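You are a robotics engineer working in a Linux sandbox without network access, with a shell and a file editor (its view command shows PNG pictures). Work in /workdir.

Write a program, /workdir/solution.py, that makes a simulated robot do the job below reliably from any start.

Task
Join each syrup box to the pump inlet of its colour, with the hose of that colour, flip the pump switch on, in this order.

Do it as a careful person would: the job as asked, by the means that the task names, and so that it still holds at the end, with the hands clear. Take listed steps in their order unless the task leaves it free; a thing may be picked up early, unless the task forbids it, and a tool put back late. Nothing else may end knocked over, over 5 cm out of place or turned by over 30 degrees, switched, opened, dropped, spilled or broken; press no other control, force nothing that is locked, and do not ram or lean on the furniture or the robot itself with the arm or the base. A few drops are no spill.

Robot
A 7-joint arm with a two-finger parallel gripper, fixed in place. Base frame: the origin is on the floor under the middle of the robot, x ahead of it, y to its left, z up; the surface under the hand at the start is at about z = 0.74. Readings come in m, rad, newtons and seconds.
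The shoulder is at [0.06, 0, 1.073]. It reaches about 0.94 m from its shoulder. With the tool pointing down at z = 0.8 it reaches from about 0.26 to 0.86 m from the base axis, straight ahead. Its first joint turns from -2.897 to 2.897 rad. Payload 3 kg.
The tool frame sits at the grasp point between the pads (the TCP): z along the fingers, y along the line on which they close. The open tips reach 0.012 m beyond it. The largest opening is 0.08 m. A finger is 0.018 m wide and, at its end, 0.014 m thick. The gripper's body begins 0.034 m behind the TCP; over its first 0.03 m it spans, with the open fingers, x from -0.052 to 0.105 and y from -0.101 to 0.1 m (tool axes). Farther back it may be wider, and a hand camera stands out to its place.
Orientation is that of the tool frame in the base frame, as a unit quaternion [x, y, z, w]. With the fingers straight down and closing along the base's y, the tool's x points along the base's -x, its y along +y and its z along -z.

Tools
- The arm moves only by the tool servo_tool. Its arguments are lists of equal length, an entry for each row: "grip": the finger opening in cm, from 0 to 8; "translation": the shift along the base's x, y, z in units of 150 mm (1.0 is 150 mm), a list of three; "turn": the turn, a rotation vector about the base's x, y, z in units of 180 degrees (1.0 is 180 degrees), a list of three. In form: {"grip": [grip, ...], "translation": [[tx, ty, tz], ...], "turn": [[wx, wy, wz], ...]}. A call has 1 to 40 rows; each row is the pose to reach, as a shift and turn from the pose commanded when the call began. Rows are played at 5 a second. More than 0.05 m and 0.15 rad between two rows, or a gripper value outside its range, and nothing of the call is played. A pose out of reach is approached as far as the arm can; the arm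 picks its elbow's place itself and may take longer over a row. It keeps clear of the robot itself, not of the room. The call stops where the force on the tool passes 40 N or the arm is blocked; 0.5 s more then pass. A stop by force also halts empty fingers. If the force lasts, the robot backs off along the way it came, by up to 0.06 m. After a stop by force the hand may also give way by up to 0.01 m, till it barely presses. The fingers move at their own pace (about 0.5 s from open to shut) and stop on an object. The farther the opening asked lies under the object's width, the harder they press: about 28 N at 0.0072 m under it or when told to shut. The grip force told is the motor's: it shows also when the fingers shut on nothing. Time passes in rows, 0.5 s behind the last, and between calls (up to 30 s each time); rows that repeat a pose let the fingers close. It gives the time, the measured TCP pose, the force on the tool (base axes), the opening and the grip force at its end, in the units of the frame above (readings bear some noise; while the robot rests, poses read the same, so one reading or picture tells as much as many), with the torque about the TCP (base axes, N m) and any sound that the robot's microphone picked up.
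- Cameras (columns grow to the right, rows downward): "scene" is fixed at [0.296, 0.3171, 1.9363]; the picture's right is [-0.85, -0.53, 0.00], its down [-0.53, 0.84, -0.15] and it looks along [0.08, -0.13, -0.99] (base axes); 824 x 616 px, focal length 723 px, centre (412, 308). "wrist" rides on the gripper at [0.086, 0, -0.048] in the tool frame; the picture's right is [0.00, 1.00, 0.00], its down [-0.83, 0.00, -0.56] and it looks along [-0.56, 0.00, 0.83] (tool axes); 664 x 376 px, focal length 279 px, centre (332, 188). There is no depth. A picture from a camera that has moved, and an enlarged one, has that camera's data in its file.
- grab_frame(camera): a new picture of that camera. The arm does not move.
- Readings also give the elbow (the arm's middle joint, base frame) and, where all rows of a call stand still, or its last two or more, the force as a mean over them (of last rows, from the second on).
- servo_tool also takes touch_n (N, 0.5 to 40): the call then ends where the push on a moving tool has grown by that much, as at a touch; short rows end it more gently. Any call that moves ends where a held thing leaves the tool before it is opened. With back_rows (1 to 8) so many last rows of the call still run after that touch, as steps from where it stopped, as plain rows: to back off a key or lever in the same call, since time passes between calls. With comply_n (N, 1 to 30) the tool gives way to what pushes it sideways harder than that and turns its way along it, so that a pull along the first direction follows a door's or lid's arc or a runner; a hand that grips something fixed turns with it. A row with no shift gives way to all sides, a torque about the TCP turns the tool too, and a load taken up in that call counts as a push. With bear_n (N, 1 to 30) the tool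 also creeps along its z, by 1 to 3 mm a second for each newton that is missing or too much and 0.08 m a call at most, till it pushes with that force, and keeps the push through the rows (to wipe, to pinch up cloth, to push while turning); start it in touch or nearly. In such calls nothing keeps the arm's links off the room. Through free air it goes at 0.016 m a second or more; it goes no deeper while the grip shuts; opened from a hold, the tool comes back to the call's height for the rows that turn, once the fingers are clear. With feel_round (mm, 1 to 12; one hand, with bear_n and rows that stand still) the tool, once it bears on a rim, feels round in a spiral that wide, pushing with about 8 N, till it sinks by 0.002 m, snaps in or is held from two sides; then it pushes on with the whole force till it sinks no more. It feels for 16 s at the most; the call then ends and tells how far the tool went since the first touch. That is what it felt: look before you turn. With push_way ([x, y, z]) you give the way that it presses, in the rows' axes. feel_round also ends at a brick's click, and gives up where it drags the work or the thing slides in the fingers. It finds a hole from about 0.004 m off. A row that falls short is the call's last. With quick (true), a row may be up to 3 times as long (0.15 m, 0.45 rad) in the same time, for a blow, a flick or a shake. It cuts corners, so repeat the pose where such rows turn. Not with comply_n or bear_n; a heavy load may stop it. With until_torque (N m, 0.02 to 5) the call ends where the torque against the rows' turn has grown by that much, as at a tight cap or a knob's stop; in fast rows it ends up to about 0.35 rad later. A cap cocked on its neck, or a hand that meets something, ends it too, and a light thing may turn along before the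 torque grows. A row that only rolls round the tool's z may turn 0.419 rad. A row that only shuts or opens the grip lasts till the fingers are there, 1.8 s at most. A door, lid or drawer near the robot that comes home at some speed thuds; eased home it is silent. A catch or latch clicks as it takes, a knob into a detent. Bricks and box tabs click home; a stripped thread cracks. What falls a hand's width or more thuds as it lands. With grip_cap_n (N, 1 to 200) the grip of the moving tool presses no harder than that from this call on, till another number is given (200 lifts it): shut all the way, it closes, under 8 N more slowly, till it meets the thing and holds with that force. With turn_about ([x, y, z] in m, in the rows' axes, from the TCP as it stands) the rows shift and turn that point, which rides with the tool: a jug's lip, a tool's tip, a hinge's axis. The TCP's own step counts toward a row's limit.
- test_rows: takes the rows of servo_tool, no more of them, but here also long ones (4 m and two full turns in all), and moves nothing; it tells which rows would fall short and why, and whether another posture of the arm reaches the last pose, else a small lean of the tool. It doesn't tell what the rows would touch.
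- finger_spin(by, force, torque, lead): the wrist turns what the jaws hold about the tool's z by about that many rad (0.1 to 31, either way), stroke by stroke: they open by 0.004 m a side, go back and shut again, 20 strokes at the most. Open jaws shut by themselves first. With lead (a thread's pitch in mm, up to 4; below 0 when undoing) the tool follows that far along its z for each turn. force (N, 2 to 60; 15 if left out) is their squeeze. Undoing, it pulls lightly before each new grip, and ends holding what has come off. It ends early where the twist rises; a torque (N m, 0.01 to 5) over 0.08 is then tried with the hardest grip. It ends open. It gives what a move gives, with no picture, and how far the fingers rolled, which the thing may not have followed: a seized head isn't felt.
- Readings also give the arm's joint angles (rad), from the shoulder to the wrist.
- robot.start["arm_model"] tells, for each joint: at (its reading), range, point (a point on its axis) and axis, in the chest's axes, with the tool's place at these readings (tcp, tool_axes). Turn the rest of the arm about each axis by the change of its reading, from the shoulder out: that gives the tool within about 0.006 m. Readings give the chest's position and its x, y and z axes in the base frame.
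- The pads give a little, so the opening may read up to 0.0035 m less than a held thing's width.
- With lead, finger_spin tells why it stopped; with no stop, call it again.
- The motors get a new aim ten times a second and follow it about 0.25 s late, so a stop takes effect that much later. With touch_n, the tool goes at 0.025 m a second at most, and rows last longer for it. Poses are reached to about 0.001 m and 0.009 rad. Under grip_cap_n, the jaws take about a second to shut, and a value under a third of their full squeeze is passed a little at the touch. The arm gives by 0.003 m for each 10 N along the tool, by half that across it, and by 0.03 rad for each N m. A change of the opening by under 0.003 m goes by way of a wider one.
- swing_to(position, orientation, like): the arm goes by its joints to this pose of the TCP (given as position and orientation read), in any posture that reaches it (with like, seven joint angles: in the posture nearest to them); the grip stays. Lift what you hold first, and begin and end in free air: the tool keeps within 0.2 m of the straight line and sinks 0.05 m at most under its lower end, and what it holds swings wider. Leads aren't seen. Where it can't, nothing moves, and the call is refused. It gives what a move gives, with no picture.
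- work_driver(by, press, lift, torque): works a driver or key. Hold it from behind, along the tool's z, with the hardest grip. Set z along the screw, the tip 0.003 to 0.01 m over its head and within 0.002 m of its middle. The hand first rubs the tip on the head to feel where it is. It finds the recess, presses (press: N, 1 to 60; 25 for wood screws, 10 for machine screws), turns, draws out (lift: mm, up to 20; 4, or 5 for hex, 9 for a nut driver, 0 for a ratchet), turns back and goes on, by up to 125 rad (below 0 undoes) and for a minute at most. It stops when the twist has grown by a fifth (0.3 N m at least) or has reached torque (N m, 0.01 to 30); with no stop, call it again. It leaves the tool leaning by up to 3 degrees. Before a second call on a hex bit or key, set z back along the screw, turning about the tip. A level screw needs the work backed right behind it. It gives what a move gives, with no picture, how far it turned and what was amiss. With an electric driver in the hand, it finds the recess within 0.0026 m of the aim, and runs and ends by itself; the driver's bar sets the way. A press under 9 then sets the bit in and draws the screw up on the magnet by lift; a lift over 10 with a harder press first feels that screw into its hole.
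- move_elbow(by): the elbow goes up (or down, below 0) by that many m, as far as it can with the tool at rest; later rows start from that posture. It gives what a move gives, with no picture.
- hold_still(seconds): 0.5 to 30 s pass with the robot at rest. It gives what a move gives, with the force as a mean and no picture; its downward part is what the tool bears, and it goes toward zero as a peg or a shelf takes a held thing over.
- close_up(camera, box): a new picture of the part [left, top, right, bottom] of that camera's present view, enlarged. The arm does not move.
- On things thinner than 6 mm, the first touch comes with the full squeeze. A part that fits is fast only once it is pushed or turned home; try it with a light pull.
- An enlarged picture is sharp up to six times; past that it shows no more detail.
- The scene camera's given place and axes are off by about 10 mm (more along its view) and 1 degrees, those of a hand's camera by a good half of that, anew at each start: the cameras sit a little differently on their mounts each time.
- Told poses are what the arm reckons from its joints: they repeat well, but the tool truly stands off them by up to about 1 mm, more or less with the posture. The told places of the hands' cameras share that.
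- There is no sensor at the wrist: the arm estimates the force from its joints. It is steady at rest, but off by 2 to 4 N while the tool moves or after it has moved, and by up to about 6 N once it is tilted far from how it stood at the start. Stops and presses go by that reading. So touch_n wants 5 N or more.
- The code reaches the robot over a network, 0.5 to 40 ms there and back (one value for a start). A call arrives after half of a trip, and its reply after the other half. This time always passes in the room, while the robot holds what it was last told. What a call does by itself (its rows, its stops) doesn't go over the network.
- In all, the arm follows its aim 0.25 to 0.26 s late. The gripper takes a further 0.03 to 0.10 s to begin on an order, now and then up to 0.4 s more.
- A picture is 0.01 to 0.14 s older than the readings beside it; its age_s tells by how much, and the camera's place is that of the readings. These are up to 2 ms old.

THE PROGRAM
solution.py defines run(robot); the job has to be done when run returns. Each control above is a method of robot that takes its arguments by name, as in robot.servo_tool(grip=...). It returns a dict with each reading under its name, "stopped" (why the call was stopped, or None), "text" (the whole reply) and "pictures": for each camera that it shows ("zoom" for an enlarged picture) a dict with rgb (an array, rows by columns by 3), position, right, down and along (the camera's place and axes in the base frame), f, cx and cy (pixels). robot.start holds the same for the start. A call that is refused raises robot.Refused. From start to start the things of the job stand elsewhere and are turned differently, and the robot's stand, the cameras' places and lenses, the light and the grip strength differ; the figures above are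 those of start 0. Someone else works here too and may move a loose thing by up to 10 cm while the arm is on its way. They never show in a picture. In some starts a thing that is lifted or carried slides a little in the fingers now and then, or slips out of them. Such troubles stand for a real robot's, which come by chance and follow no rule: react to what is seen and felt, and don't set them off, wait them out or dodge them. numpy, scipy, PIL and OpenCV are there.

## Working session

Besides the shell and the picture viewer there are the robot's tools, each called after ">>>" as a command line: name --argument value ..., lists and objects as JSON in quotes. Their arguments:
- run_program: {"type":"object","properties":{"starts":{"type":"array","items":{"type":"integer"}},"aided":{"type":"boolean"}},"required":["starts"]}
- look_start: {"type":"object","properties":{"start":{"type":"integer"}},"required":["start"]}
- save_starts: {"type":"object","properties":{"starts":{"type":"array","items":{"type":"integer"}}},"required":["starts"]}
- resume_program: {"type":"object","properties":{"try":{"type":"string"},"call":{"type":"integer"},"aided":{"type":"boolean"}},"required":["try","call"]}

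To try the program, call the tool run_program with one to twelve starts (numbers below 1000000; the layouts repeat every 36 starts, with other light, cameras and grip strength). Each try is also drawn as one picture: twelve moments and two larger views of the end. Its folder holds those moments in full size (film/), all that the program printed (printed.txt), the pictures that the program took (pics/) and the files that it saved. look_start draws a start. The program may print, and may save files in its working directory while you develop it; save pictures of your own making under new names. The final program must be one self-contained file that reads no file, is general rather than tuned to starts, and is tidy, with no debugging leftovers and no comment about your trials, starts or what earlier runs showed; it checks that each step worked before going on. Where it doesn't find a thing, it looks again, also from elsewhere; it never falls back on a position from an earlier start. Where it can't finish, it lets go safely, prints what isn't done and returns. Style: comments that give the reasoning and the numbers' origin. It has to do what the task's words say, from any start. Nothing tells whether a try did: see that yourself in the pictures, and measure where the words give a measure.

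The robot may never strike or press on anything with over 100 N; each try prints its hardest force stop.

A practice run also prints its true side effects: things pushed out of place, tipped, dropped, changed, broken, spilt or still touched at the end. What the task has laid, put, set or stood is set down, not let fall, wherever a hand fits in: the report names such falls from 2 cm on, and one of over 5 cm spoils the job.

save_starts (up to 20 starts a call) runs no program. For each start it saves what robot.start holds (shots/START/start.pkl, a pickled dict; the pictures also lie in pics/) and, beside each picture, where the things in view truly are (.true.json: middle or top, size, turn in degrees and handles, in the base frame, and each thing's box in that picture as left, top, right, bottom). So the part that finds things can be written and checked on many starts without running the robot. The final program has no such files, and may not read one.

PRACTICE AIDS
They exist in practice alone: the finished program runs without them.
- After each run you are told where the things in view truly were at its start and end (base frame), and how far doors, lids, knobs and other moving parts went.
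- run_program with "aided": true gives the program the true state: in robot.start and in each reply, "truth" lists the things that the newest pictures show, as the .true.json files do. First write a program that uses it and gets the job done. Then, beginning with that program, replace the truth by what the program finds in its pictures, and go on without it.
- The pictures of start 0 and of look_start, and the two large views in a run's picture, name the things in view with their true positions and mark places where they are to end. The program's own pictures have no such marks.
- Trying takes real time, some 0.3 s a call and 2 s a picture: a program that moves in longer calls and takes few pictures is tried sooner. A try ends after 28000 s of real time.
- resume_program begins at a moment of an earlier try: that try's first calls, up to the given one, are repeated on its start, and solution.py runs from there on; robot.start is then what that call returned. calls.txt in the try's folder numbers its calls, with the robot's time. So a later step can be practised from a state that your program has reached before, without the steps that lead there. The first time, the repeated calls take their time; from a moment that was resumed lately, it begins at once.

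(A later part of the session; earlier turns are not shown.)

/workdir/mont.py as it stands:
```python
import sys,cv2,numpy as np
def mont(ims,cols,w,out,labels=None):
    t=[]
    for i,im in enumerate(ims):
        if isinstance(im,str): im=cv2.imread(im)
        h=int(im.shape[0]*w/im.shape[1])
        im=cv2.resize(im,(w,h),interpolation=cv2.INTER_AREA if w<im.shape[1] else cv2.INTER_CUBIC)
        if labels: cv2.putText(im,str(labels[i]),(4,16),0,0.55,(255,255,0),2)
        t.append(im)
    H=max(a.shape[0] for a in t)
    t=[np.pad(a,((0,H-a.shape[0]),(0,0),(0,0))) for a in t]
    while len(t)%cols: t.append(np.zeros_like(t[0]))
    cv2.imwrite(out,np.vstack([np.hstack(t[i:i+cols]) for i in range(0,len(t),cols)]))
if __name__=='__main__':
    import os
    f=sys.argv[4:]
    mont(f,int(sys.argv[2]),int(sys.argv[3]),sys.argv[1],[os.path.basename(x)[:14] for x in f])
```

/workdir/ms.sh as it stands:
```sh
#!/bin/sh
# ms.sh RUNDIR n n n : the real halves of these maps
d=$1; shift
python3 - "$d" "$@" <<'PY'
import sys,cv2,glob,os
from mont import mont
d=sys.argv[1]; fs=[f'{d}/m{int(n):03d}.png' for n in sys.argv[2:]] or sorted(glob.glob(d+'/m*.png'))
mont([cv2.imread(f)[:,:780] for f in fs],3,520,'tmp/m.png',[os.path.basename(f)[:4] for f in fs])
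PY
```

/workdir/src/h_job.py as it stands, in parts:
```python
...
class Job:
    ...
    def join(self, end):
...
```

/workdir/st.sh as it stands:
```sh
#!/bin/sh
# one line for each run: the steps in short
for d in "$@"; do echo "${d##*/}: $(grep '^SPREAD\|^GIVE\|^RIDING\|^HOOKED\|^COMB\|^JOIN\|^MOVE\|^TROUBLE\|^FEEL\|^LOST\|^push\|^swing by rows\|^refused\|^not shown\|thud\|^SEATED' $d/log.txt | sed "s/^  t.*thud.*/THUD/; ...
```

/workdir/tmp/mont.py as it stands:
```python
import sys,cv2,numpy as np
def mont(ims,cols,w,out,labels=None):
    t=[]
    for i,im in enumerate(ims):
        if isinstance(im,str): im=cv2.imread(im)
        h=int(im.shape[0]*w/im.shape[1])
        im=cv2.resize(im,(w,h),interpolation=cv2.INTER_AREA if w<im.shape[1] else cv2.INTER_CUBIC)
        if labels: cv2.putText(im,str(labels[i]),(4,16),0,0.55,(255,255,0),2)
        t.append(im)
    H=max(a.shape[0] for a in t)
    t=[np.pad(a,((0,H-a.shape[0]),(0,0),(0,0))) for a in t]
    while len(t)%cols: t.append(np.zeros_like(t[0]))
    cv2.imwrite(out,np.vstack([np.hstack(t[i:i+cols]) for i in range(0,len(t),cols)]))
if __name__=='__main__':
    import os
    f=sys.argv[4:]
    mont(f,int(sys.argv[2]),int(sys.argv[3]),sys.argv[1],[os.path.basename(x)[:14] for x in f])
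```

```bash
cd /workdir && cat > t_calls.py <<'EOF'
import sys,glob,json,os,numpy as np
def seq(d):
    L=[l.split() for l in open(d+'/calls.txt')]; out=[]; t0=0; line=''
    for k,l in enumerate(L):
        t=float(l[1]); c={'servo_tool':'s','swing_to':'W','grab_frame':'G','close_up':'Z','test_rows':'T'}[l[3]]
        if c=='G' and line.count('s')>3: out.append(line); line=''
        if not line: line='%4d t%-5.0f'%(k+1,t)
        line+=' '+c+('%.1f'%(t-t0) if c in 'sW' else ''); t0=t
    return out+[line]
for d in sys.argv[1:]:
    print(d); print('\n'.join(seq(d)))
EOF
python3 t_calls.py runs/040_start100 runs/043_start100 | cut -c1-330; grep -h "push\|centre" runs/043_*/log.txt | cut -c1-200
```

```text
runs/040_start100
   1 t1     s1.2 W4.4 G Z W2.0 Z W3.4 Z W1.8 s1.1 Z s1.3 W1.7 Z W2.5 Z s1.0 W2.8 s1.3 s3.0 s1.1 s0.9 s1.3 W2.7 Z W2.2
  27 t36    G W1.7 G W2.3 Z W3.2 s1.1 Z s1.1 Z s0.8 s1.9 s0.9 s1.5 W3.1 Z s2.2 s1.9 s0.7 s0.8 s0.7 s0.7 s0.7 s0.7 s1.0 s6.5 W2.9
  54 t73    G W1.6 G W3.2 G W3.1 G W2.7 Z W4.4 s1.3 Z s1.6 Z s0.8 s1.9 s1.0 s1.5 W2.5 s2.2 s1.9 s0.7 s0.7 s0.8 s0.7 s0.7 s0.9 s6.5 W4.7
  83 t118   G W2.4 G W4.6 s1.5 s0.9 s1.9 s0.9 s2.8 s2.6 s1.9 s0.9 s0.9 s0.9 s7.4
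  98 t148   G W2.7 G W2.3 G W2.4 Z W4.0 s1.3 Z s1.5 Z s0.8 s2.0 s0.9 s1.5 W1.7 W1.9 s2.1 s1.9 s0.8 s0.7 s0.7 s0.7 s0.8 s0.7 s0.9 s6.5 W4.6
 127 t192   G W2.3 G W2.4 s1.7 s0.9 s1.9 s1.0 s4.0 s3.4 s1.9 s0.9 s0.9 s1.0 s7.3
 142 t221   G W2.2 G W2.3 G W2.9 s1.5 s0.9 s1.9 s0.9 s2.0 s1.2 s1.9 s1.2 s0.9 s0.9 s7.3
 159 t249   G W2.2 G W2.3 G W1.8 Z W3.9 s1.3 Z s1.5 Z s0.7 s2.0 s0.9 s1.5 W1.5 W1.8 s2.1 s1.9 s0.8 s0.7 s0.7 s0.7 s0.8 s0.7 s0.9 s6.5 W3.9
 188 t291   G W1.5 G W3.4 s1.5 s0.9 s1.9 s0.9 s2.4 s1.0 s2.0 s0.9 s0.9 s0.9 s7.3
 203 t316   G W1.9 G W1.7 G W3.3 s1.5 s0.9 s1.9 s1.0 s2.5 s3.4 s1.9 s1.0 s0.9 s0.9 s7.3
 220 t346   G W2.0 G W1.7 G W2.6 Z W3.1 s1.1 Z s1.2 Z s0.8 s1.9 s1.0 s1.5 W1.8 W2.0 Z s2.1 s1.9 s0.8 s0.7 s0.7 s0.7 s0.8 s1.2 s6.5 W3.0
 249 t386   G W1.6 G W2.6 s1.5 s0.9 s2.0 s1.3 s1.7 s1.4 s1.9 s0.9 s1.0 s0.9 s7.3
 264 t410   G W1.9 G W1.5 G W2.1 s1.5 s1.0 s1.9 s0.9 s2.8 s1.2 s2.0 s0.9 s0.9 s0.9 s7.3
 281 t438   G W2.0 G W1.6 G W3.1 s1.5 s0.9 s1.9 s1.0 s2.4 s1.1 s2.0 s1.3 s0.9 s0.9 s7.4
 298 t466   G W2.7 G W1.5 G W2.1 Z W4.1 s1.1 Z s1.2 Z s0.8 s1.9 s0.9 s1.6 W3.6 Z s2.2 s1.9 s0.7 s0.7 s0.8 s0.7 s0.7 s0.7 s1.0 s6.4 W2.9
 327 t506   G W1.5 G W4.2 Z W1.5 W2.9 W1.9 s1.1 Z s1.1 Z s0.9 s1.9 s1.0 s1.5 W1.7 W2.1 Z s2.1 s2.0 s0.7 s0.7 s0.7 s0.8 s0.7 s0.9 s6.5 W2.7
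 356 t547   G W1.7 G W3.9 s1.5 s0.9 s1.9 s1.0 s5.1 s10.3 s1.9 s0.9 s1.0 s0.9 s7.3
 371 t586   G W4.9 G W1.5 G W2.4 Z W1.4 W1.1 W1.0 W3.4 W1.6 s1.2 Z s1.1 Z s0.9 s1.9 s0.9 s1.6 W2.0 W2.3 Z s2.2 s1.7 s0.7 s0.7 s0.8 s0.7 s0.7 s0.9 s6.5 W2.6 W1.2
 405 t633   G W1.5 G W2.4 s1.6 s0.9 s1.9 s0.9 s5.5 s9.4 s2.0 s0.9 s0.9 s1.0 s7.3
 420 t670   G W4.1 G W2.3 G W3.3 Z W3.8 s1.1 Z s1.1 Z s0.8 s2.0 s1.3 s1.5 W1.4 W1.6 Z s2.2 s1.7 s0.7 s0.7 s0.7 s0.8 s1.2 s6.4 W6.3
 448 t715   G W2.3 G W7.2 s1.3 s1.0 s1.9 s0.9 s6.5 s8.5 s2.1 s1.9 s0.9 s0.9 s1.4 s7.3
 464 t759   G W3.2 G W2.3 G W1.8 Z W3.9 s1.1 Z s1.1 Z s0.8 s1.9 s0.9 s1.5 W1.6 W1.8 W1.6 Z s2.2 s1.9 s0.8 s0.7 s0.7 s0.7 s0.7 s1.3 s6.4 W2.2 W1.1
 495 t801   G W2.3 G W4.4 s1.5 s0.9 s2.0 s0.9 s5.0 s8.9 s1.9 s1.0 s0.9 s0.9 s7.3
 510 t839   G W1.6 G W2.3 G W2.5 Z W4.0 s1.2 Z s1.1 Z s0.9 s1.9 s0.9 s1.5 W2.0 W2.0 Z s2.2 s1.9 s0.7 s0.7 s0.7 s0.8 s0.7 s0.9 s6.4 W2.5 W1.5
 540 t881   G W2.3 G W4.9 s1.5 s0.9 s1.9 s0.9 s5.5 s10.4 s1.9 s0.9 s1.0 s0.9 s7.3
 555 t921   G W2.1 G W2.4 G W2.5 Z W4.7 s1.1 Z s1.1 Z s0.8 s1.9 s1.2 s1.5 W2.4 W1.6 W1.5 Z s2.2 s1.7 s0.7 s0.7 s0.8 s0.7 s0.7 s0.7 s1.0 s6.4 W2.0 W1.6
 587 t965   G W2.4 G W2.0 G W1.7 G W1.9 Z W1.2 s0.9 s1.9 s4.0 s0.7 s1.1 W1.2 Z s0.8 W1.0
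runs/043_start100
   1 t1     s1.0 W5.2 Z W1.4 G Z W2.0 Z W3.4 Z W1.8 s1.2 Z s1.5 W1.7 Z W2.3 Z s1.1 W2.8 s1.3 s2.5 s1.2 s0.9 s1.1 W2.8 Z W2.3
  29 t38    G W1.5 G W2.3 Z W3.0 s1.2 Z s1.1 Z s0.8 s2.0 s0.9 s1.5 W3.1 Z s2.2 s1.9 s0.7 s0.8 s0.7 s0.7 s0.7 s0.8 s0.9 s6.4 W3.0
  56 t74    G W1.7 G W3.3 G W3.1 G W2.9 Z W4.3 s1.3 Z s1.7 Z s0.8 s1.9 s0.9 s1.6 W2.6 s2.1 s1.9 s0.8 s0.7 s0.7 s0.7 s0.8 s0.9 s6.4 W4.8
  85 t120   G W2.4 G W4.8 s1.5 s1.0 s1.9 s0.9 s2.7 s2.2 s1.9 s0.9 s1.0 s0.9 s7.3
 100 t150   G W2.0 G W2.3 G W2.7 Z W4.5 s1.4 Z s1.7 Z s0.8 s2.0 s0.9 s1.5 W2.5 s2.1 s1.9 s0.7 s0.8 s0.7 s0.7 s0.7 s0.9 s6.5 W4.7
 127 t192   G W2.4 G W2.9 s1.5 s0.9 s2.0 s0.9 s4.2 s3.3 s1.9 s0.9 s1.0 s0.9 s7.3
 142 t222   G W2.1 G W2.3 G W3.3 s1.5 s0.9 s1.9 s1.0 s1.6 s1.2 s2.0 s0.9 s0.9 s0.9 s7.5
 159 t250   G W2.5 G W2.3 G W2.2 Z W4.0 s1.3 Z s1.6 Z s0.8 s2.0 s0.9 s1.5 W1.5 W1.9 s2.1 s1.9 s0.7 s0.8 s0.7 s0.7 s0.7 s1.3 s6.4 W3.9
 187 t292   G W1.7 G W4.4 s1.6 s0.9 s1.9 s0.9 s2.4 s1.0 s2.0 s0.9 s0.9 s0.9 s7.4
 202 t319   G W1.9 G W1.5 G W2.9 s1.6 s0.9 s1.9 s0.9 s2.6 s3.4 s2.0 s0.9 s0.9 s0.9 s7.3
 219 t349   G W1.5 G W1.7 G W3.7 s1.5 s0.9 s1.9 s1.0 s1.8 s1.1 s1.9 s1.0 s0.9 s0.9 s7.3
 236 t376   G W2.3 G W1.5 G W2.7 Z W3.3 s1.1 Z s1.1 Z s0.8 s1.9 s1.0 s1.5 W3.3 Z s2.2 s2.0 s0.7 s0.7 s0.7 s0.8 s0.7 s0.7 s1.8 s6.5 W3.1
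 265 t417   G W1.5 G W3.4 s1.5 s0.9 s1.9 s1.0 s4.1 s1.9 s1.9 s0.9 s1.0 s0.9 s7.5
 280 t445   G W2.1 G W1.6 G W4.2 s1.5 s1.0 s1.9 s0.9 s1.6 s1.1 s1.9 s1.3 s0.9 s1.0 s7.3
 297 t473   G W2.9 G W1.6 G W2.5 Z W4.0 s1.1 Z s1.2 Z s0.8 s2.0 s0.9 s1.5 W3.4 Z s2.2 s2.0 s0.7 s0.7 s0.7 s0.8 s0.7 s0.7 s1.0 s6.4 W2.8
 326 t514   G W1.6 G W3.5 Z W3.6 W2.1 s1.1 Z s1.1 Z s0.8 s1.9 s1.0 s1.5 W1.7 W2.0 Z s2.2 s1.7 s0.7 s0.7 s0.8 s0.7 s0.9 s6.4 W2.8
 353 t553   G W1.5 G W4.6 s1.5 s0.9 s1.9 s1.0 s5.1 s10.3 s2.0 s0.9 s0.9 s0.9 s7.4
 368 t592   G W4.8 G W1.5 G W2.4 Z W1.6 W2.6 W1.8 W1.3 s1.1 Z s1.1 Z s1.0 s1.9 s0.9 s1.6 W1.9 W2.3 Z s2.2 s1.7 s0.7 s0.7 s0.8 s0.7 s0.7 s0.7 s1.0 s6.4 W2.7 W1.1
 402 t639   G W1.6 G W3.1 s1.5 s0.9 s2.0 s0.9 s5.5 s9.6 s1.9 s0.9 s0.9 s0.9 s7.4
 417 t676   G W4.1 G W1.5 G W2.8 Z W4.1 s1.1 Z s1.2 Z s0.9 s1.9 s1.3 s1.6 W1.3 W1.7 Z s2.2 s1.7 s0.7 s0.7 s0.7 s0.8 s0.9 s6.4 W6.5
 445 t721   G W4.7 W1.6 G W2.5 Z W4.0 s1.1 Z s1.2 Z s0.8 s1.9 s1.0 s1.5 W1.9 W1.4 W1.3 Z s2.2 s1.7 s0.8 s0.7 s0.7 s0.7 s0.8 s1.2 s6.5 W2.0 W1.7
 475 t765   G W2.4 G W4.6 s1.5 s1.0 s1.9 s0.9 s5.4 s10.4 s2.0 s0.9 s0.9 s0.9 s7.4
 490 t805   G W2.4 G W2.3 G W1.9 Z W3.8 s1.1 Z s1.1 Z s0.8 s1.9 s0.9 s1.6 W1.5 W1.8 W1.5 Z s2.2 s1.9 s0.8 s0.7 s0.7 s0.7 s0.8 s0.7 s1.2 s6.4 W2.1 W1.2
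 522 t847   G W2.3 G W5.1 s1.6 s0.9 s1.9 s1.0 s5.3 s10.3 s1.9 s0.9 s1.0 s0.9 s7.3
 537 t888   G W2.2 G W2.4 G W2.6 Z W4.2 s1.1 Z s1.2 Z s0.8 s2.0 s0.9 s1.5 W2.1 W1.6 W1.4 Z s2.2 s1.9 s0.7 s0.8 s0.7 s0.7 s0.7 s0.8 s1.1 s6.5 W1.9 W1.5
 569 t931   G W2.4 G W2.0 G W1.5 G W2.0 Z W1.2 s0.9 s2.0 s3.9 s0.7 s1.1 W1.2 Z s0.8 W1.0
centre {'brown': [2.0, 30.0], 'orange': [4.0, -10.0], 'blue': [2.0, 71.0], 'red': [2.0, 113.0], 'yellow': [4.0, -52.0], 'green': [4.0, -93.0]}
push -1 5.810860589289561 0.012388580274299317
centre {'brown': [-6.0, 21.0], 'blue': [-4.0, 62.0], 'orange': [-6.0, -19.0], 'green': [-6.0, -99.0], 'yellow': [-6.0, -58.0], 'red': [-4.0, 101.0]}
centre {'orange': [26.0, -30.0], 'red': [24.0, 89.0], 'yellow': [28.0, -70.0], 'blue': [26.0, 50.0], 'green': [28.0, -111.0], 'brown': [26.0, 9.0]}
centre {'orange': [16.0, -15.0], 'red': [16.0, 107.0], 'yellow': [18.0, -57.0], 'brown': [16.0, 26.0], 'green': [18.0, -97.0], 'blue': [16.0, 66.0]}
centre {'blue': [52.0, 30.0], 'brown': [52.0, -9.0], 'green': [56.0, -123.0], 'red': [52.0, 68.0], 'orange': [54.0, -46.0], 'yellow': [54.0, -84.0]}
centre {'yellow': [10.0, -58.0], 'red': [12.0, 104.0], 'orange': [12.0, -18.0], 'green': [10.0, -99.0], 'brown': [12.0, 23.0], 'blue': [12.0, 63.0]}
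push 1 6.273622206088169 0.015804314363697794
```

```bash
cd /workdir && ./st.sh runs/043_start89; ./ms.sh runs/043_start89; tail -5 runs/043_start89/log.txt | cut -c1-200
```

```text
043_start89: Jbro.i+ mred.i Jred.i+ mblu.i Jblu.i+ mgre.i Jgre.i+ myel.i Jyel.i+ mora.i mora.i Jora.i+ 
  t461.0 [0.2577, -0.4427, 1.0304] [-44.6, -24.9, -0.1] F [1.4, 1.2, -0.7] w 0.0236 q [-0.9, 0.1, -0.2, 2.0, -0.1, 1.4, -0.3]   
MAP m019
burden ('yellow', 'box') 0.73
burden ('orange', 'box') 0.0
burden ('green', 'box') 0.0
```

View /workdir/tmp/m.png

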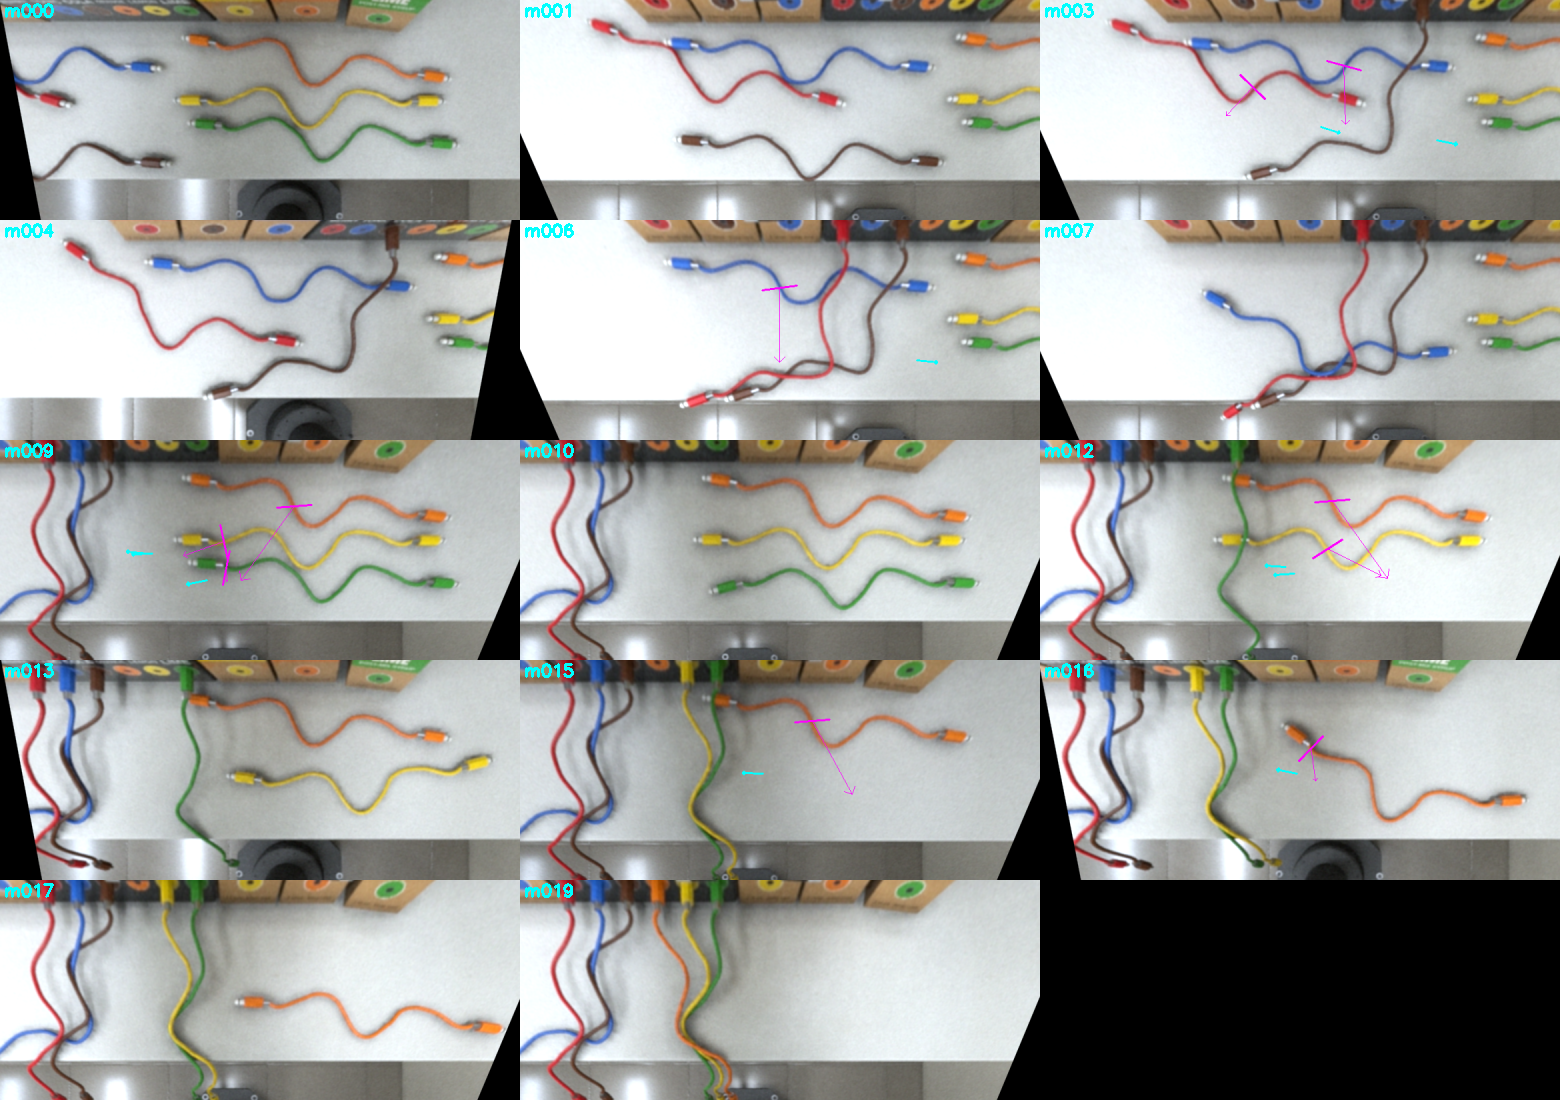

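```bash
cd /workdir && wc -l src/*.py && cat src/g_plan.py
```

```text
   186 src/a_base.py
    90 src/b_row.py
   383 src/c_arm.py
    99 src/dbg.py
   202 src/e_map.py
   209 src/f_station.py
   310 src/g_plan.py
   458 src/h_job.py
  1937 total
# ------------------------------------------------------------------------------------- Choosing the next step
# Plans are compared by cost. A cost of about 1 stands for one drawback that may well spoil the step.

# The fingers lean toward a plug's tip, so that the hand's body stays clear of the pump and of the taller boxes.
# With much more than 30 degrees the camera would meet the table while the plug is picked up.
TILTS = {"inlet": np.radians(20), "box": np.radians(29)}
GRIP_BEHIND = 0.0125    # the TCP is so far behind a plug's middle: the finger tips then stop short of the port
OPENING = 0.026         # 5 mm to spare on each side of a plug, and yet narrow enough between hoses
CARRY = PORT_Z + 0.05   # a plug is carried over the joined hoses, and low enough to leave its own hose slack
HOSE_SPAN = 0.31        # how far a plug lies from the joined end of its wavy hose
# What the hand needs on the table: the open fingers, those round a plug, and the camera behind a plug.
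FOOTPRINT = grid(np.linspace(-0.009, 0.009, 4), np.linspace(-0.026, 0.026, 9), [0.0])
AROUND_PLUG = np.r_[FOOTPRINT - [0.0075, 0, 0], grid(np.linspace(-0.028, 0.022, 6), [0.0], [0.0])]
UNDER_CAMERA = grid([-0.137, -0.122, -0.107], [-0.012, 0, 0.012], [0.0])


def grips_at(points, yaws, tilt, behind=0.0):
    """Poses with the finger tips 1 mm over the table and the TCP so far behind these points."""
    yaws = np.asarray(yaws, float)
    poses = np.zeros(yaws.shape + (6,))
    poses[..., 0] = points[..., 0] - behind * np.cos(yaws)
    poses[..., 1] = points[..., 1] - behind * np.sin(yaws)
    poses[..., 2] = TABLE + 0.001 + 0.009 * np.sin(tilt) + 0.012 * np.cos(tilt)
    poses[..., 3], poses[..., 4] = yaws, tilt
    return poses


def about_face(poses, turned):
    """Where turned, the same lean of the fingers with the camera on the other side."""
    return np.where(np.asarray(turned)[..., None], poses * [1, 1, 1, 1, -1, -1] + [0, 0, 0, np.pi, 0, 0], poses)


def shortfall(value, wanted):
    """1 for none of what is wanted, falling to 0 for all of it."""
    return np.maximum(1 - value / wanted, 0)


def awkward(poses):
    """A cost for poses within 20 degrees of the last joint's ends, within 0.1 m of full reach, or cramped."""
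    radius = np.linalg.norm(poses[..., :2] - SHOULDER[:2], axis=-1)
    return (5 * np.maximum(abs(facing(poses) - np.radians(45)) - np.radians(145), 0)
            + 30 * np.maximum(radius - 0.76, 0) + 20 * cramp(poses))


class End:
    """A free end of a hose and the port that it belongs in. The root is the hose's other end. A plug that is not
    seen is a guess; it may be hanging over the table's edge."""

    def __init__(self, port, face, plug, root, seen, hanging=False):
        self.port, self.face, self.plug, self.root = port, face, plug, root
        self.seen, self.hanging = seen, hanging
        self.colour, self.kind = port
        self.turned = self.needs_turning(grips_at(plug.centre, plug.yaw, 0.0))

    def winding(self, poses):
        """The facing from which the hand turns the plug to its port the short way; the long way curls the hose."""
        return wrap(poses[..., 3] - self.face.yaw) + wrap(self.face.yaw - azimuth_of(poses))

    def needs_turning(self, poses):
        """The last joint turns only 119 degrees to the right. Beyond 90 the hand takes the plug with its camera
        ahead, which then passes over the pump; it could not pass over a box."""
        return (self.kind == "inlet") & (self.winding(poses) < np.radians(-90))

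    def grip(self, plug, tilt=None):
        return about_face(grips_at(plug.centre, plug.yaw, tilt or TILTS[self.kind], GRIP_BEHIND), self.turned)

    def journey(self):
        """The hand's rough way from the plug to the port."""
        pick = self.grip(self.plug)
        before, home = (about_face(pose_at(self.face.world([u, 0, z]), self.face.yaw, TILTS[self.kind]), self.turned)
                        for u, z in ((-0.075, CARRY), (-0.02, PORT_Z + PLUG_RADIUS)))
        return [pick, *steps_along([shifted(pick, (CARRY - pick[2]) * UP), before], 0.15, 0.7), home]


class Planner:
    """The hand is 0.2 m wide, so it cannot take a plug that lies near the boxes, nor one that lies against another
    hose or off the table. Such a hose is first taken wherever it lies free, and laid where its plug does."""
    MOVE_COST = 2.5  # a move gains less than a join, so any fair join goes first

    def __init__(self, arm, station):
        self.arm, self.station = arm, station
        # For each port the joins, the moves and the fetches from over the edge; and all places gripped so far.
        self.joins, self.moves, self.fallen, self.tried = Counter(), Counter(), Counter(), []
        self.random = np.random.default_rng(0)

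    def ends(self, table, colour):
        """The plugs are alike, so the outer end of a loose hose goes to the box and the inner one to the pump."""
        station, points = self.station, table.hoses[colour]
        anchor = station.anchor(colour)
        if len(points) < 100:  # a map has 40 points for each cm of hose
            return
        u, v, _ = station.row.local(points).T
        if anchor:
            roots = {"box" if anchor == "inlet" else "inlet": station.ports[colour, anchor].world([-0.04, 0, PORT_Z])}
        elif u.min() < station.edge and np.ptp(v[u > station.edge - 0.01]) < HOSE_SPAN / 3:
            # It runs straight off the table, so the end that is left on it is made fast at the pump.
            roots = {"inlet": points[u.argmin()]}
        else:
            order = np.argsort(station.side_of(colour) * v)
            roots = {"box": np.median(points[order[:40]], 0), "inlet": np.median(points[order[-40:]], 0)}
        for kind, root in roots.items():
            port, face = (colour, kind), station.ports[colour, kind]
            last = np.median(points[np.argsort(table.lengths(colour, root)(points))[-40:]], 0)
            span = np.linalg.norm(last - root)
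            plugs = [plug for plug in table.plugs[colour] if anchor or np.linalg.norm(plug.centre - root) > span / 2]
            if plugs:
                yield End(port, face, max(plugs, key=lambda plug: np.linalg.norm(plug.centre - root)), root, True)
                continue
            yaw, off_table = bearing(last - root), station.row.local(last)[0] < station.edge + 0.01
            last = last + off_table * max(HOSE_SPAN - span, 0) * heading(yaw)
            yield End(port, face, Plug(last, yaw), root, False, off_table and span < HOSE_SPAN - 0.05)

    def burden(self, table, end):
        """How far out on this hose an unfinished one lies on it, as a share of its length: there the other shows
        in a break. The break at the plug's own ferrule does not count."""
        others = set(self.station.unfinished(1, self.station.side_of(end.colour))) - {end.colour}
        tree = cKDTree(np.vstack([end.root, *(table.hoses[colour] for colour in others)])[:, :2])
        covered = [point for point in table.breaks[end.colour]
                   if tree.query(point[:2])[0] < 0.003 and np.linalg.norm(point - end.plug.centre) > 0.035 * end.seen]
        return table.lengths(end.colour, end.root)(np.array([end.root, *covered])).max() / HOSE_SPAN

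    def rank(self, table, end):
        """Loose hoses go first, from the table's edge inward and with their inlet ends, which draws each of them
        out of the others' way. Of second ends the uppermost goes first, since one from below would drag the others
        into folds; then they follow from the outermost inlet inward, as their hoses lie in that order."""
        station = self.station
        if station.anchor(end.colour):
            DBG.log('burden', end.port, round(self.burden(table, end), 2))
            return 8 + 4 * self.burden(table, end) + 10 * (INLET_SLOTS[-1] - abs(station.slots[end.colour]))
        lane = station.row.local((end.plug.centre + end.root) / 2)[0] - station.edge
        return 5 * lane + 5 * (end.kind == "box")

    def tries_at(self, point):
        return sum(np.linalg.norm(point[:2] - spot[:2]) < 0.012 for spot in self.tried)

    def choose(self, table, colours, may_move):
        """The end to work on and the way on which to move its hose, or None for that if its plug can be taken."""
        ranks = {end: self.rank(table, end) for colour in colours for end in self.ends(table, colour)}
        # A step that has been tried over and over waits for the others.
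        plans = [(rank + 0.3 * self.joins[end.port] ** 2 + self.pick_cost(table, end), end, None)
                 for end, rank in ranks.items()]
        for end in sorted(ranks, key=ranks.get):
            least = ranks[end] + 0.1 * self.moves[end.port] ** 2 + self.MOVE_COST
            if may_move and least < min(plan[0] for plan in plans):
                cost, way = (self.fetch if self.station.anchor(end.colour) else self.shift)(table, end)
                plans.append((least + 0.3 * cost, end, way))
        plans = [plan for plan in plans if plan[0] < (np.inf if may_move else self.MOVE_COST)]
        return min(plans, key=lambda plan: plan[0])[1:] if plans else (None, None)

    def pick_cost(self, table, end):
        """The cost of taking the plug as it lies. The map is good to about 3 mm, so that much room is the least."""
        if not end.seen:
            return np.inf
        station, plug = self.station, end.plug
        pose, spot = end.grip(plug), pose_at(plug.centre, plug.yaw, 0.0)
        clearance, beside = station.clearance(pose), table.room(end.colour, spot, AROUND_PLUG)
        inside = station.row.local(plug.centre)[0] - station.edge
        DBG.log('pick?', end.port, np.round(station.row.local(plug.centre) * 1e3), 'yaw %.0f facing %.0f' % (np.degrees(wrap(plug.yaw - station.row.yaw)), np.degrees(facing(pose))), 'turned' * int(end.turned), 'clear %.3f beside %.3f' % (clearance, beside), self.tries_at(plug.centre))
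        if (clearance < 0.005 or beside < 0.003 or inside < -0.005 or self.tries_at(plug.centre) > 1
                or (end.winding(pose) < np.radians(-115) and not end.turned)
                or not self.arm.reaches(raised(pose, CRUISE), pose)):
            return np.inf
        return (shortfall(beside, 0.008) + 10 * cramp(pose)
                + 0.3 * shortfall(table.room(end.colour, spot, UNDER_CAMERA), 0.005))

    def hose_grips(self, table, end):
        """Poses that take hold of this end's plug or of a plain piece of its hose, with their costs. Best is an
        upright hand square to a straight piece that lies on the table, clear of the other hoses."""
        station, colour, points = self.station, end.colour, table.hoses[end.colour]
        tree, holds, poses, costs = cKDTree(points[:, :2]), [], [], []
        if end.seen:
            holds = [(end.plug.world([x, 0, 0]), end.plug.yaw, 0.8, [0]) for x in (-0.008, 0.002, 0.012)]
        for seed in points[np.unique(np.round(points[:, :2] / 0.008), axis=0, return_index=True)[1]]:
            middle = points[tree.query_ball_point(seed[:2], 0.008)].mean(0)
            # A piece twice as long as a finger is wide; a bend or a second strand makes it too broad.
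            piece = points[tree.query_ball_point(middle[:2], 0.018)]
            if len(piece) < 20:
                continue
            spreads, axes = np.linalg.eigh(np.cov(piece[:, :2].T))
            width, length = np.sqrt(12 * abs(spreads))
            if width < 0.015 and length > 0.026:
                holds.append((middle, bearing(axes[:, 1]), 60 * width, [-20, 0, 20]))
        for middle, yaw, cost, skews in holds:
            for way, skew, tilt in grid([0, np.pi], np.radians(skews), np.radians([0, 25])):
                pose = grips_at(middle, yaw + way + skew, tilt, 0.007 * tilt)
                pose[2] = max(pose[2], middle[2] - 0.003)
                poses.append(pose)
                costs.append(cost + 15 * (middle[2] - TABLE) + abs(skew) + tilt + self.tries_at(middle))
        poses, costs = np.reshape(poses, (-1, 6)), np.array(costs)
        if len(poses):
            beside = table.room(colour, poses, FOOTPRINT)
            costs += shortfall(beside, 0.008) + 2 * (beside < 0.003) + awkward(poses)
            costs += 2 * shortfall(station.row.local(poses[:, :3])[:, 0] - station.edge, 0.008)
            costs[station.clearance(poses) < 0.006] = np.inf
        return poses, costs

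    def landing_costs(self, table, end, centres, yaws):
        """How badly the plug would lie at these places for being taken. A hose that is let go springs back by
        some centimetres, so that much room is asked for. Each further move chooses a little more at random."""
        picks = grips_at(centres, yaws, TILTS[end.kind], GRIP_BEHIND)
        picks = about_face(picks, end.needs_turning(picks))
        return (3 * shortfall(self.station.clearance(picks), 0.03) + awkward(picks)
                + 3 * shortfall(table.room(end.colour, grips_at(centres, yaws, 0.0), AROUND_PLUG), 0.04) ** 1.5
                + 2 * shortfall(self.station.row.local(centres)[:, 0] - self.station.edge, 0.06)
                + 0.1 * self.moves[end.port] * self.random.standard_normal(len(centres)))

    def first_open(self, plans):
        """The cheapest of these (cost, way) that is clear and within reach."""
        for cost, way in sorted(plans, key=lambda plan: plan[0])[:40]:
            if (cost < np.inf and self.station.clearance(np.array(steps_along(way, 0.02, 0.2))).min() > 0.005
                    and self.arm.reaches(raised(way[0], CRUISE), *way)):
                DBG.shift(self.station, cost, way)
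                return cost, way
        return np.inf, None

    def shift(self, table, end):
        """Draws a loose hose over the table as a whole, to where the plug at this end lies free. The hose is stiff
        enough to be reckoned as rigid."""
        station, row, plug = self.station, self.station.row, end.plug
        points = table.hoses[end.colour][::20]
        # Another loose hose that touches this one may come along.
        own = cKDTree(table.hoses[end.colour][:, :2])
        towed = [table.hoses[other][::20] for other in HUES if len(table.hoses[other]) and not station.anchor(other)
                 and np.sort(own.query(table.hoses[other][:, :2])[0])[:10].max() < 0.004]
        u, v, turns = grid(np.arange(station.edge + 0.04, -0.08, 0.01),
                           row.local(plug.centre)[1] + np.arange(-0.2, 0.21, 0.02),
                           np.radians([0, 10, -10, 25, -25, 50, -50])).T
        centres = row.world(np.c_[u, v, np.full(len(u), plug.centre[2])])
        body, convoy = (spun(np.vstack([*part, plug.centre]) - plug.centre, turns) + centres[:, None]
                        for part in ([points], towed))
        length = np.linalg.norm(centres - plug.centre, axis=1)
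        inward = station.side_of(end.colour) * (row.local(plug.centre)[1] - v)
        # Wanted: a short but real move, not toward the other side's hoses, with all of it on the table (whose
        # ends are 0.64 m from the pump's middle) and off the boxes.
        costs = (self.landing_costs(table, end, centres, plug.yaw + turns)
                 + 2 * abs(turns) + 3 * length + 2 * (length < 0.02) + 30 * np.maximum(inward, 0)
                 + shortfall(row.local(body)[..., 0].min(1) - station.edge, 0.03)
                 + shortfall(row.local(convoy)[..., 0].min(1) - station.edge, 0.03)
                 + 40 * np.maximum(abs(row.local(body)[..., 1]).max(1) - 0.58, 0)
                 + 0.5 * shortfall(station.gap(body).min(1), 0.015))
        best = np.argsort(costs)[:100]
        grips, grip_costs = self.hose_grips(table, end)
        # The nearer the grip is to the plug, the surer the plug follows it.
        grip_costs += 6 * np.linalg.norm(grips[:, :3] - plug.centre, axis=1) + 0.2 * abs(wrap(grips[:, 3] - row.yaw))
        plans = []
        for k in np.argsort(grip_costs)[:80]:
            grip = grips[k]
            goals = np.tile(grip, (len(best), 1))
            goals[:, :2] = (centres[best] + spun(grip[:3] - plug.centre, turns[best])[:, 0])[:, :2]
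            goals[:, 3] += turns[best]
            along = (goals[:, :3] - grip[:3]) @ row.axes[:, 1]
            # A piece of over 0.15 m that is pushed ahead of the fingers veers off.
            ahead = (np.sign(along)[:, None] * ((points - grip[:3]) @ row.axes[:, 1])).max(1)
            total = (grip_costs[k] + costs[best] + awkward(goals) + 60 * abs(along) * np.maximum(ahead - 0.15, 0)
                     + 0.7 * shortfall(table.room(end.colour, goals, FOOTPRINT), 0.005)
                     + shortfall(row.local(goals[:, :3])[:, 0] - station.edge, 0.02))
            for j in np.argsort(total)[:2]:
                # Lifted over its neighbours, the hose goes mostly lengthwise first, to get out from among them.
                corner = shifted(grip + 0.3 * (goals[j] - grip), 0.4 * along[j] * row.axes[:, 1])
                way = [grip, *(shifted(pose, 0.02 * UP) for pose in (grip, corner, goals[j])), goals[j]]
                plans.append((total[j], way))
                DBG.note(way, end, centres[best[j]], plug.yaw + turns[best[j]])
        return self.first_open(plans)

    def fetch(self, table, end):
        """Lifts a hose that is joined at one end, swings it round that end and lays it along the table. The spoke
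        runs from the joined end to the grip, and the tail from there to the plug."""
        station, row, root = self.station, self.station.row, end.root
        toward = np.sign((station.ports[end.port].origin - root) @ row.axes[:, 1])
        sides, angles, bends = grid([1, -1], np.radians([35, 45, 55, 65, 75]), np.radians([0, 15, 30, 45])).T
        outward = row.yaw + np.pi
        spokes, tails = outward - sides * angles, outward - sides * (angles + bends)
        # A hanging tail has bends that are not seen. Each time it falls off again, it is turned farther in.
        extra = end.hanging * np.radians(15 + 25 * (self.fallen[end.port] % 3))
        grips, grip_costs = self.hose_grips(table, end)
        # At rest the hose's waves shorten it by up to 15 %. The farther out the grip, the shorter the loose tail.
        spans = np.maximum(np.linalg.norm(grips[:, :3] - root, axis=1), 0.85 * table.lengths(end.colour, root)(grips))
        grip_costs = np.where(spans > 0.13, grip_costs + 8 * np.maximum(0.28 - spans, 0)
                              + 25 * np.maximum(0.19 - spans, 0), np.inf)
        plans = []
        for k in np.argsort(grip_costs)[:60]:
            # The spoke stays 4 % slack on the table and 8 % in the air, since 11 N would pull the plug out.
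            grip, span = grips[k], 0.96 * spans[k]
            tail = np.linalg.norm(end.plug.centre - grip[:3]) if end.seen else max(HOSE_SPAN - spans[k], 0.03)
            now = end.plug.yaw if end.hanging else bearing(end.plug.world([0.03 * end.seen, 0, 0]) - grip[:3])
            goals = np.tile(grip, (len(tails), 1))
            goals[:, :3] = root + np.sqrt(span ** 2 - 0.03 ** 2) * spun([1.0, 0, 0], spokes)[:, 0]
            goals[:, 2] = grips_at(root, 0.0, grip[4])[2]
            goals[:, 3] += wrap(tails - now) - sides * extra
            centres = goals[:, :3] + tail * spun([1.0, 0, 0], tails)[:, 0]
            # Wanted: the plug 0.14 m before the boxes, where the hand fits, in a new place and on its port's side.
            total = (grip_costs[k] + self.landing_costs(table, end, centres, tails) + awkward(goals)
                     + 15 * abs(row.local(centres)[:, 0] + 0.14) + abs(bends - np.radians(25))
                     + 2 * end.seen * shortfall(np.linalg.norm(centres - end.plug.centre, axis=1), 0.05)
                     + (4 if end.kind == "box" else 1) * (sides != toward)
                     + 0.5 * shortfall(table.room(end.colour, goals, FOOTPRINT), 0.005))
            total[station.clearance(goals) < 0.008] = np.inf
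            # The tail droops under its plug, so the hand goes high and tips it up, both in step with its length.
            hub = np.r_[root[:2], TABLE + 0.04 + 0.75 * tail]
            radius = np.sqrt(max((0.96 * span) ** 2 - (hub[2] - PORT_Z) ** 2, 0.06 ** 2))
            first, leaning = bearing(grip[:3] - root), turn(np.cross(heading(now), UP), 3.3 * tail) @ attitude(grip)
            for j in np.argsort(total)[:2]:
                arch = [pose_of(hub + radius * heading(first + share * wrap(spokes[j] - first)),
                                turn(UP, share * (goals[j, 3] - grip[3])) @ leaning) for share in np.linspace(0, 1, 4)]
                way = [grip, shifted(grip, 0.02 * UP), *arch, shifted(goals[j], 0.02 * UP), goals[j]]
                plans.append((total[j], way))
                DBG.note(way, end, centres[j], tails[j])
        return self.first_open(plans)
```

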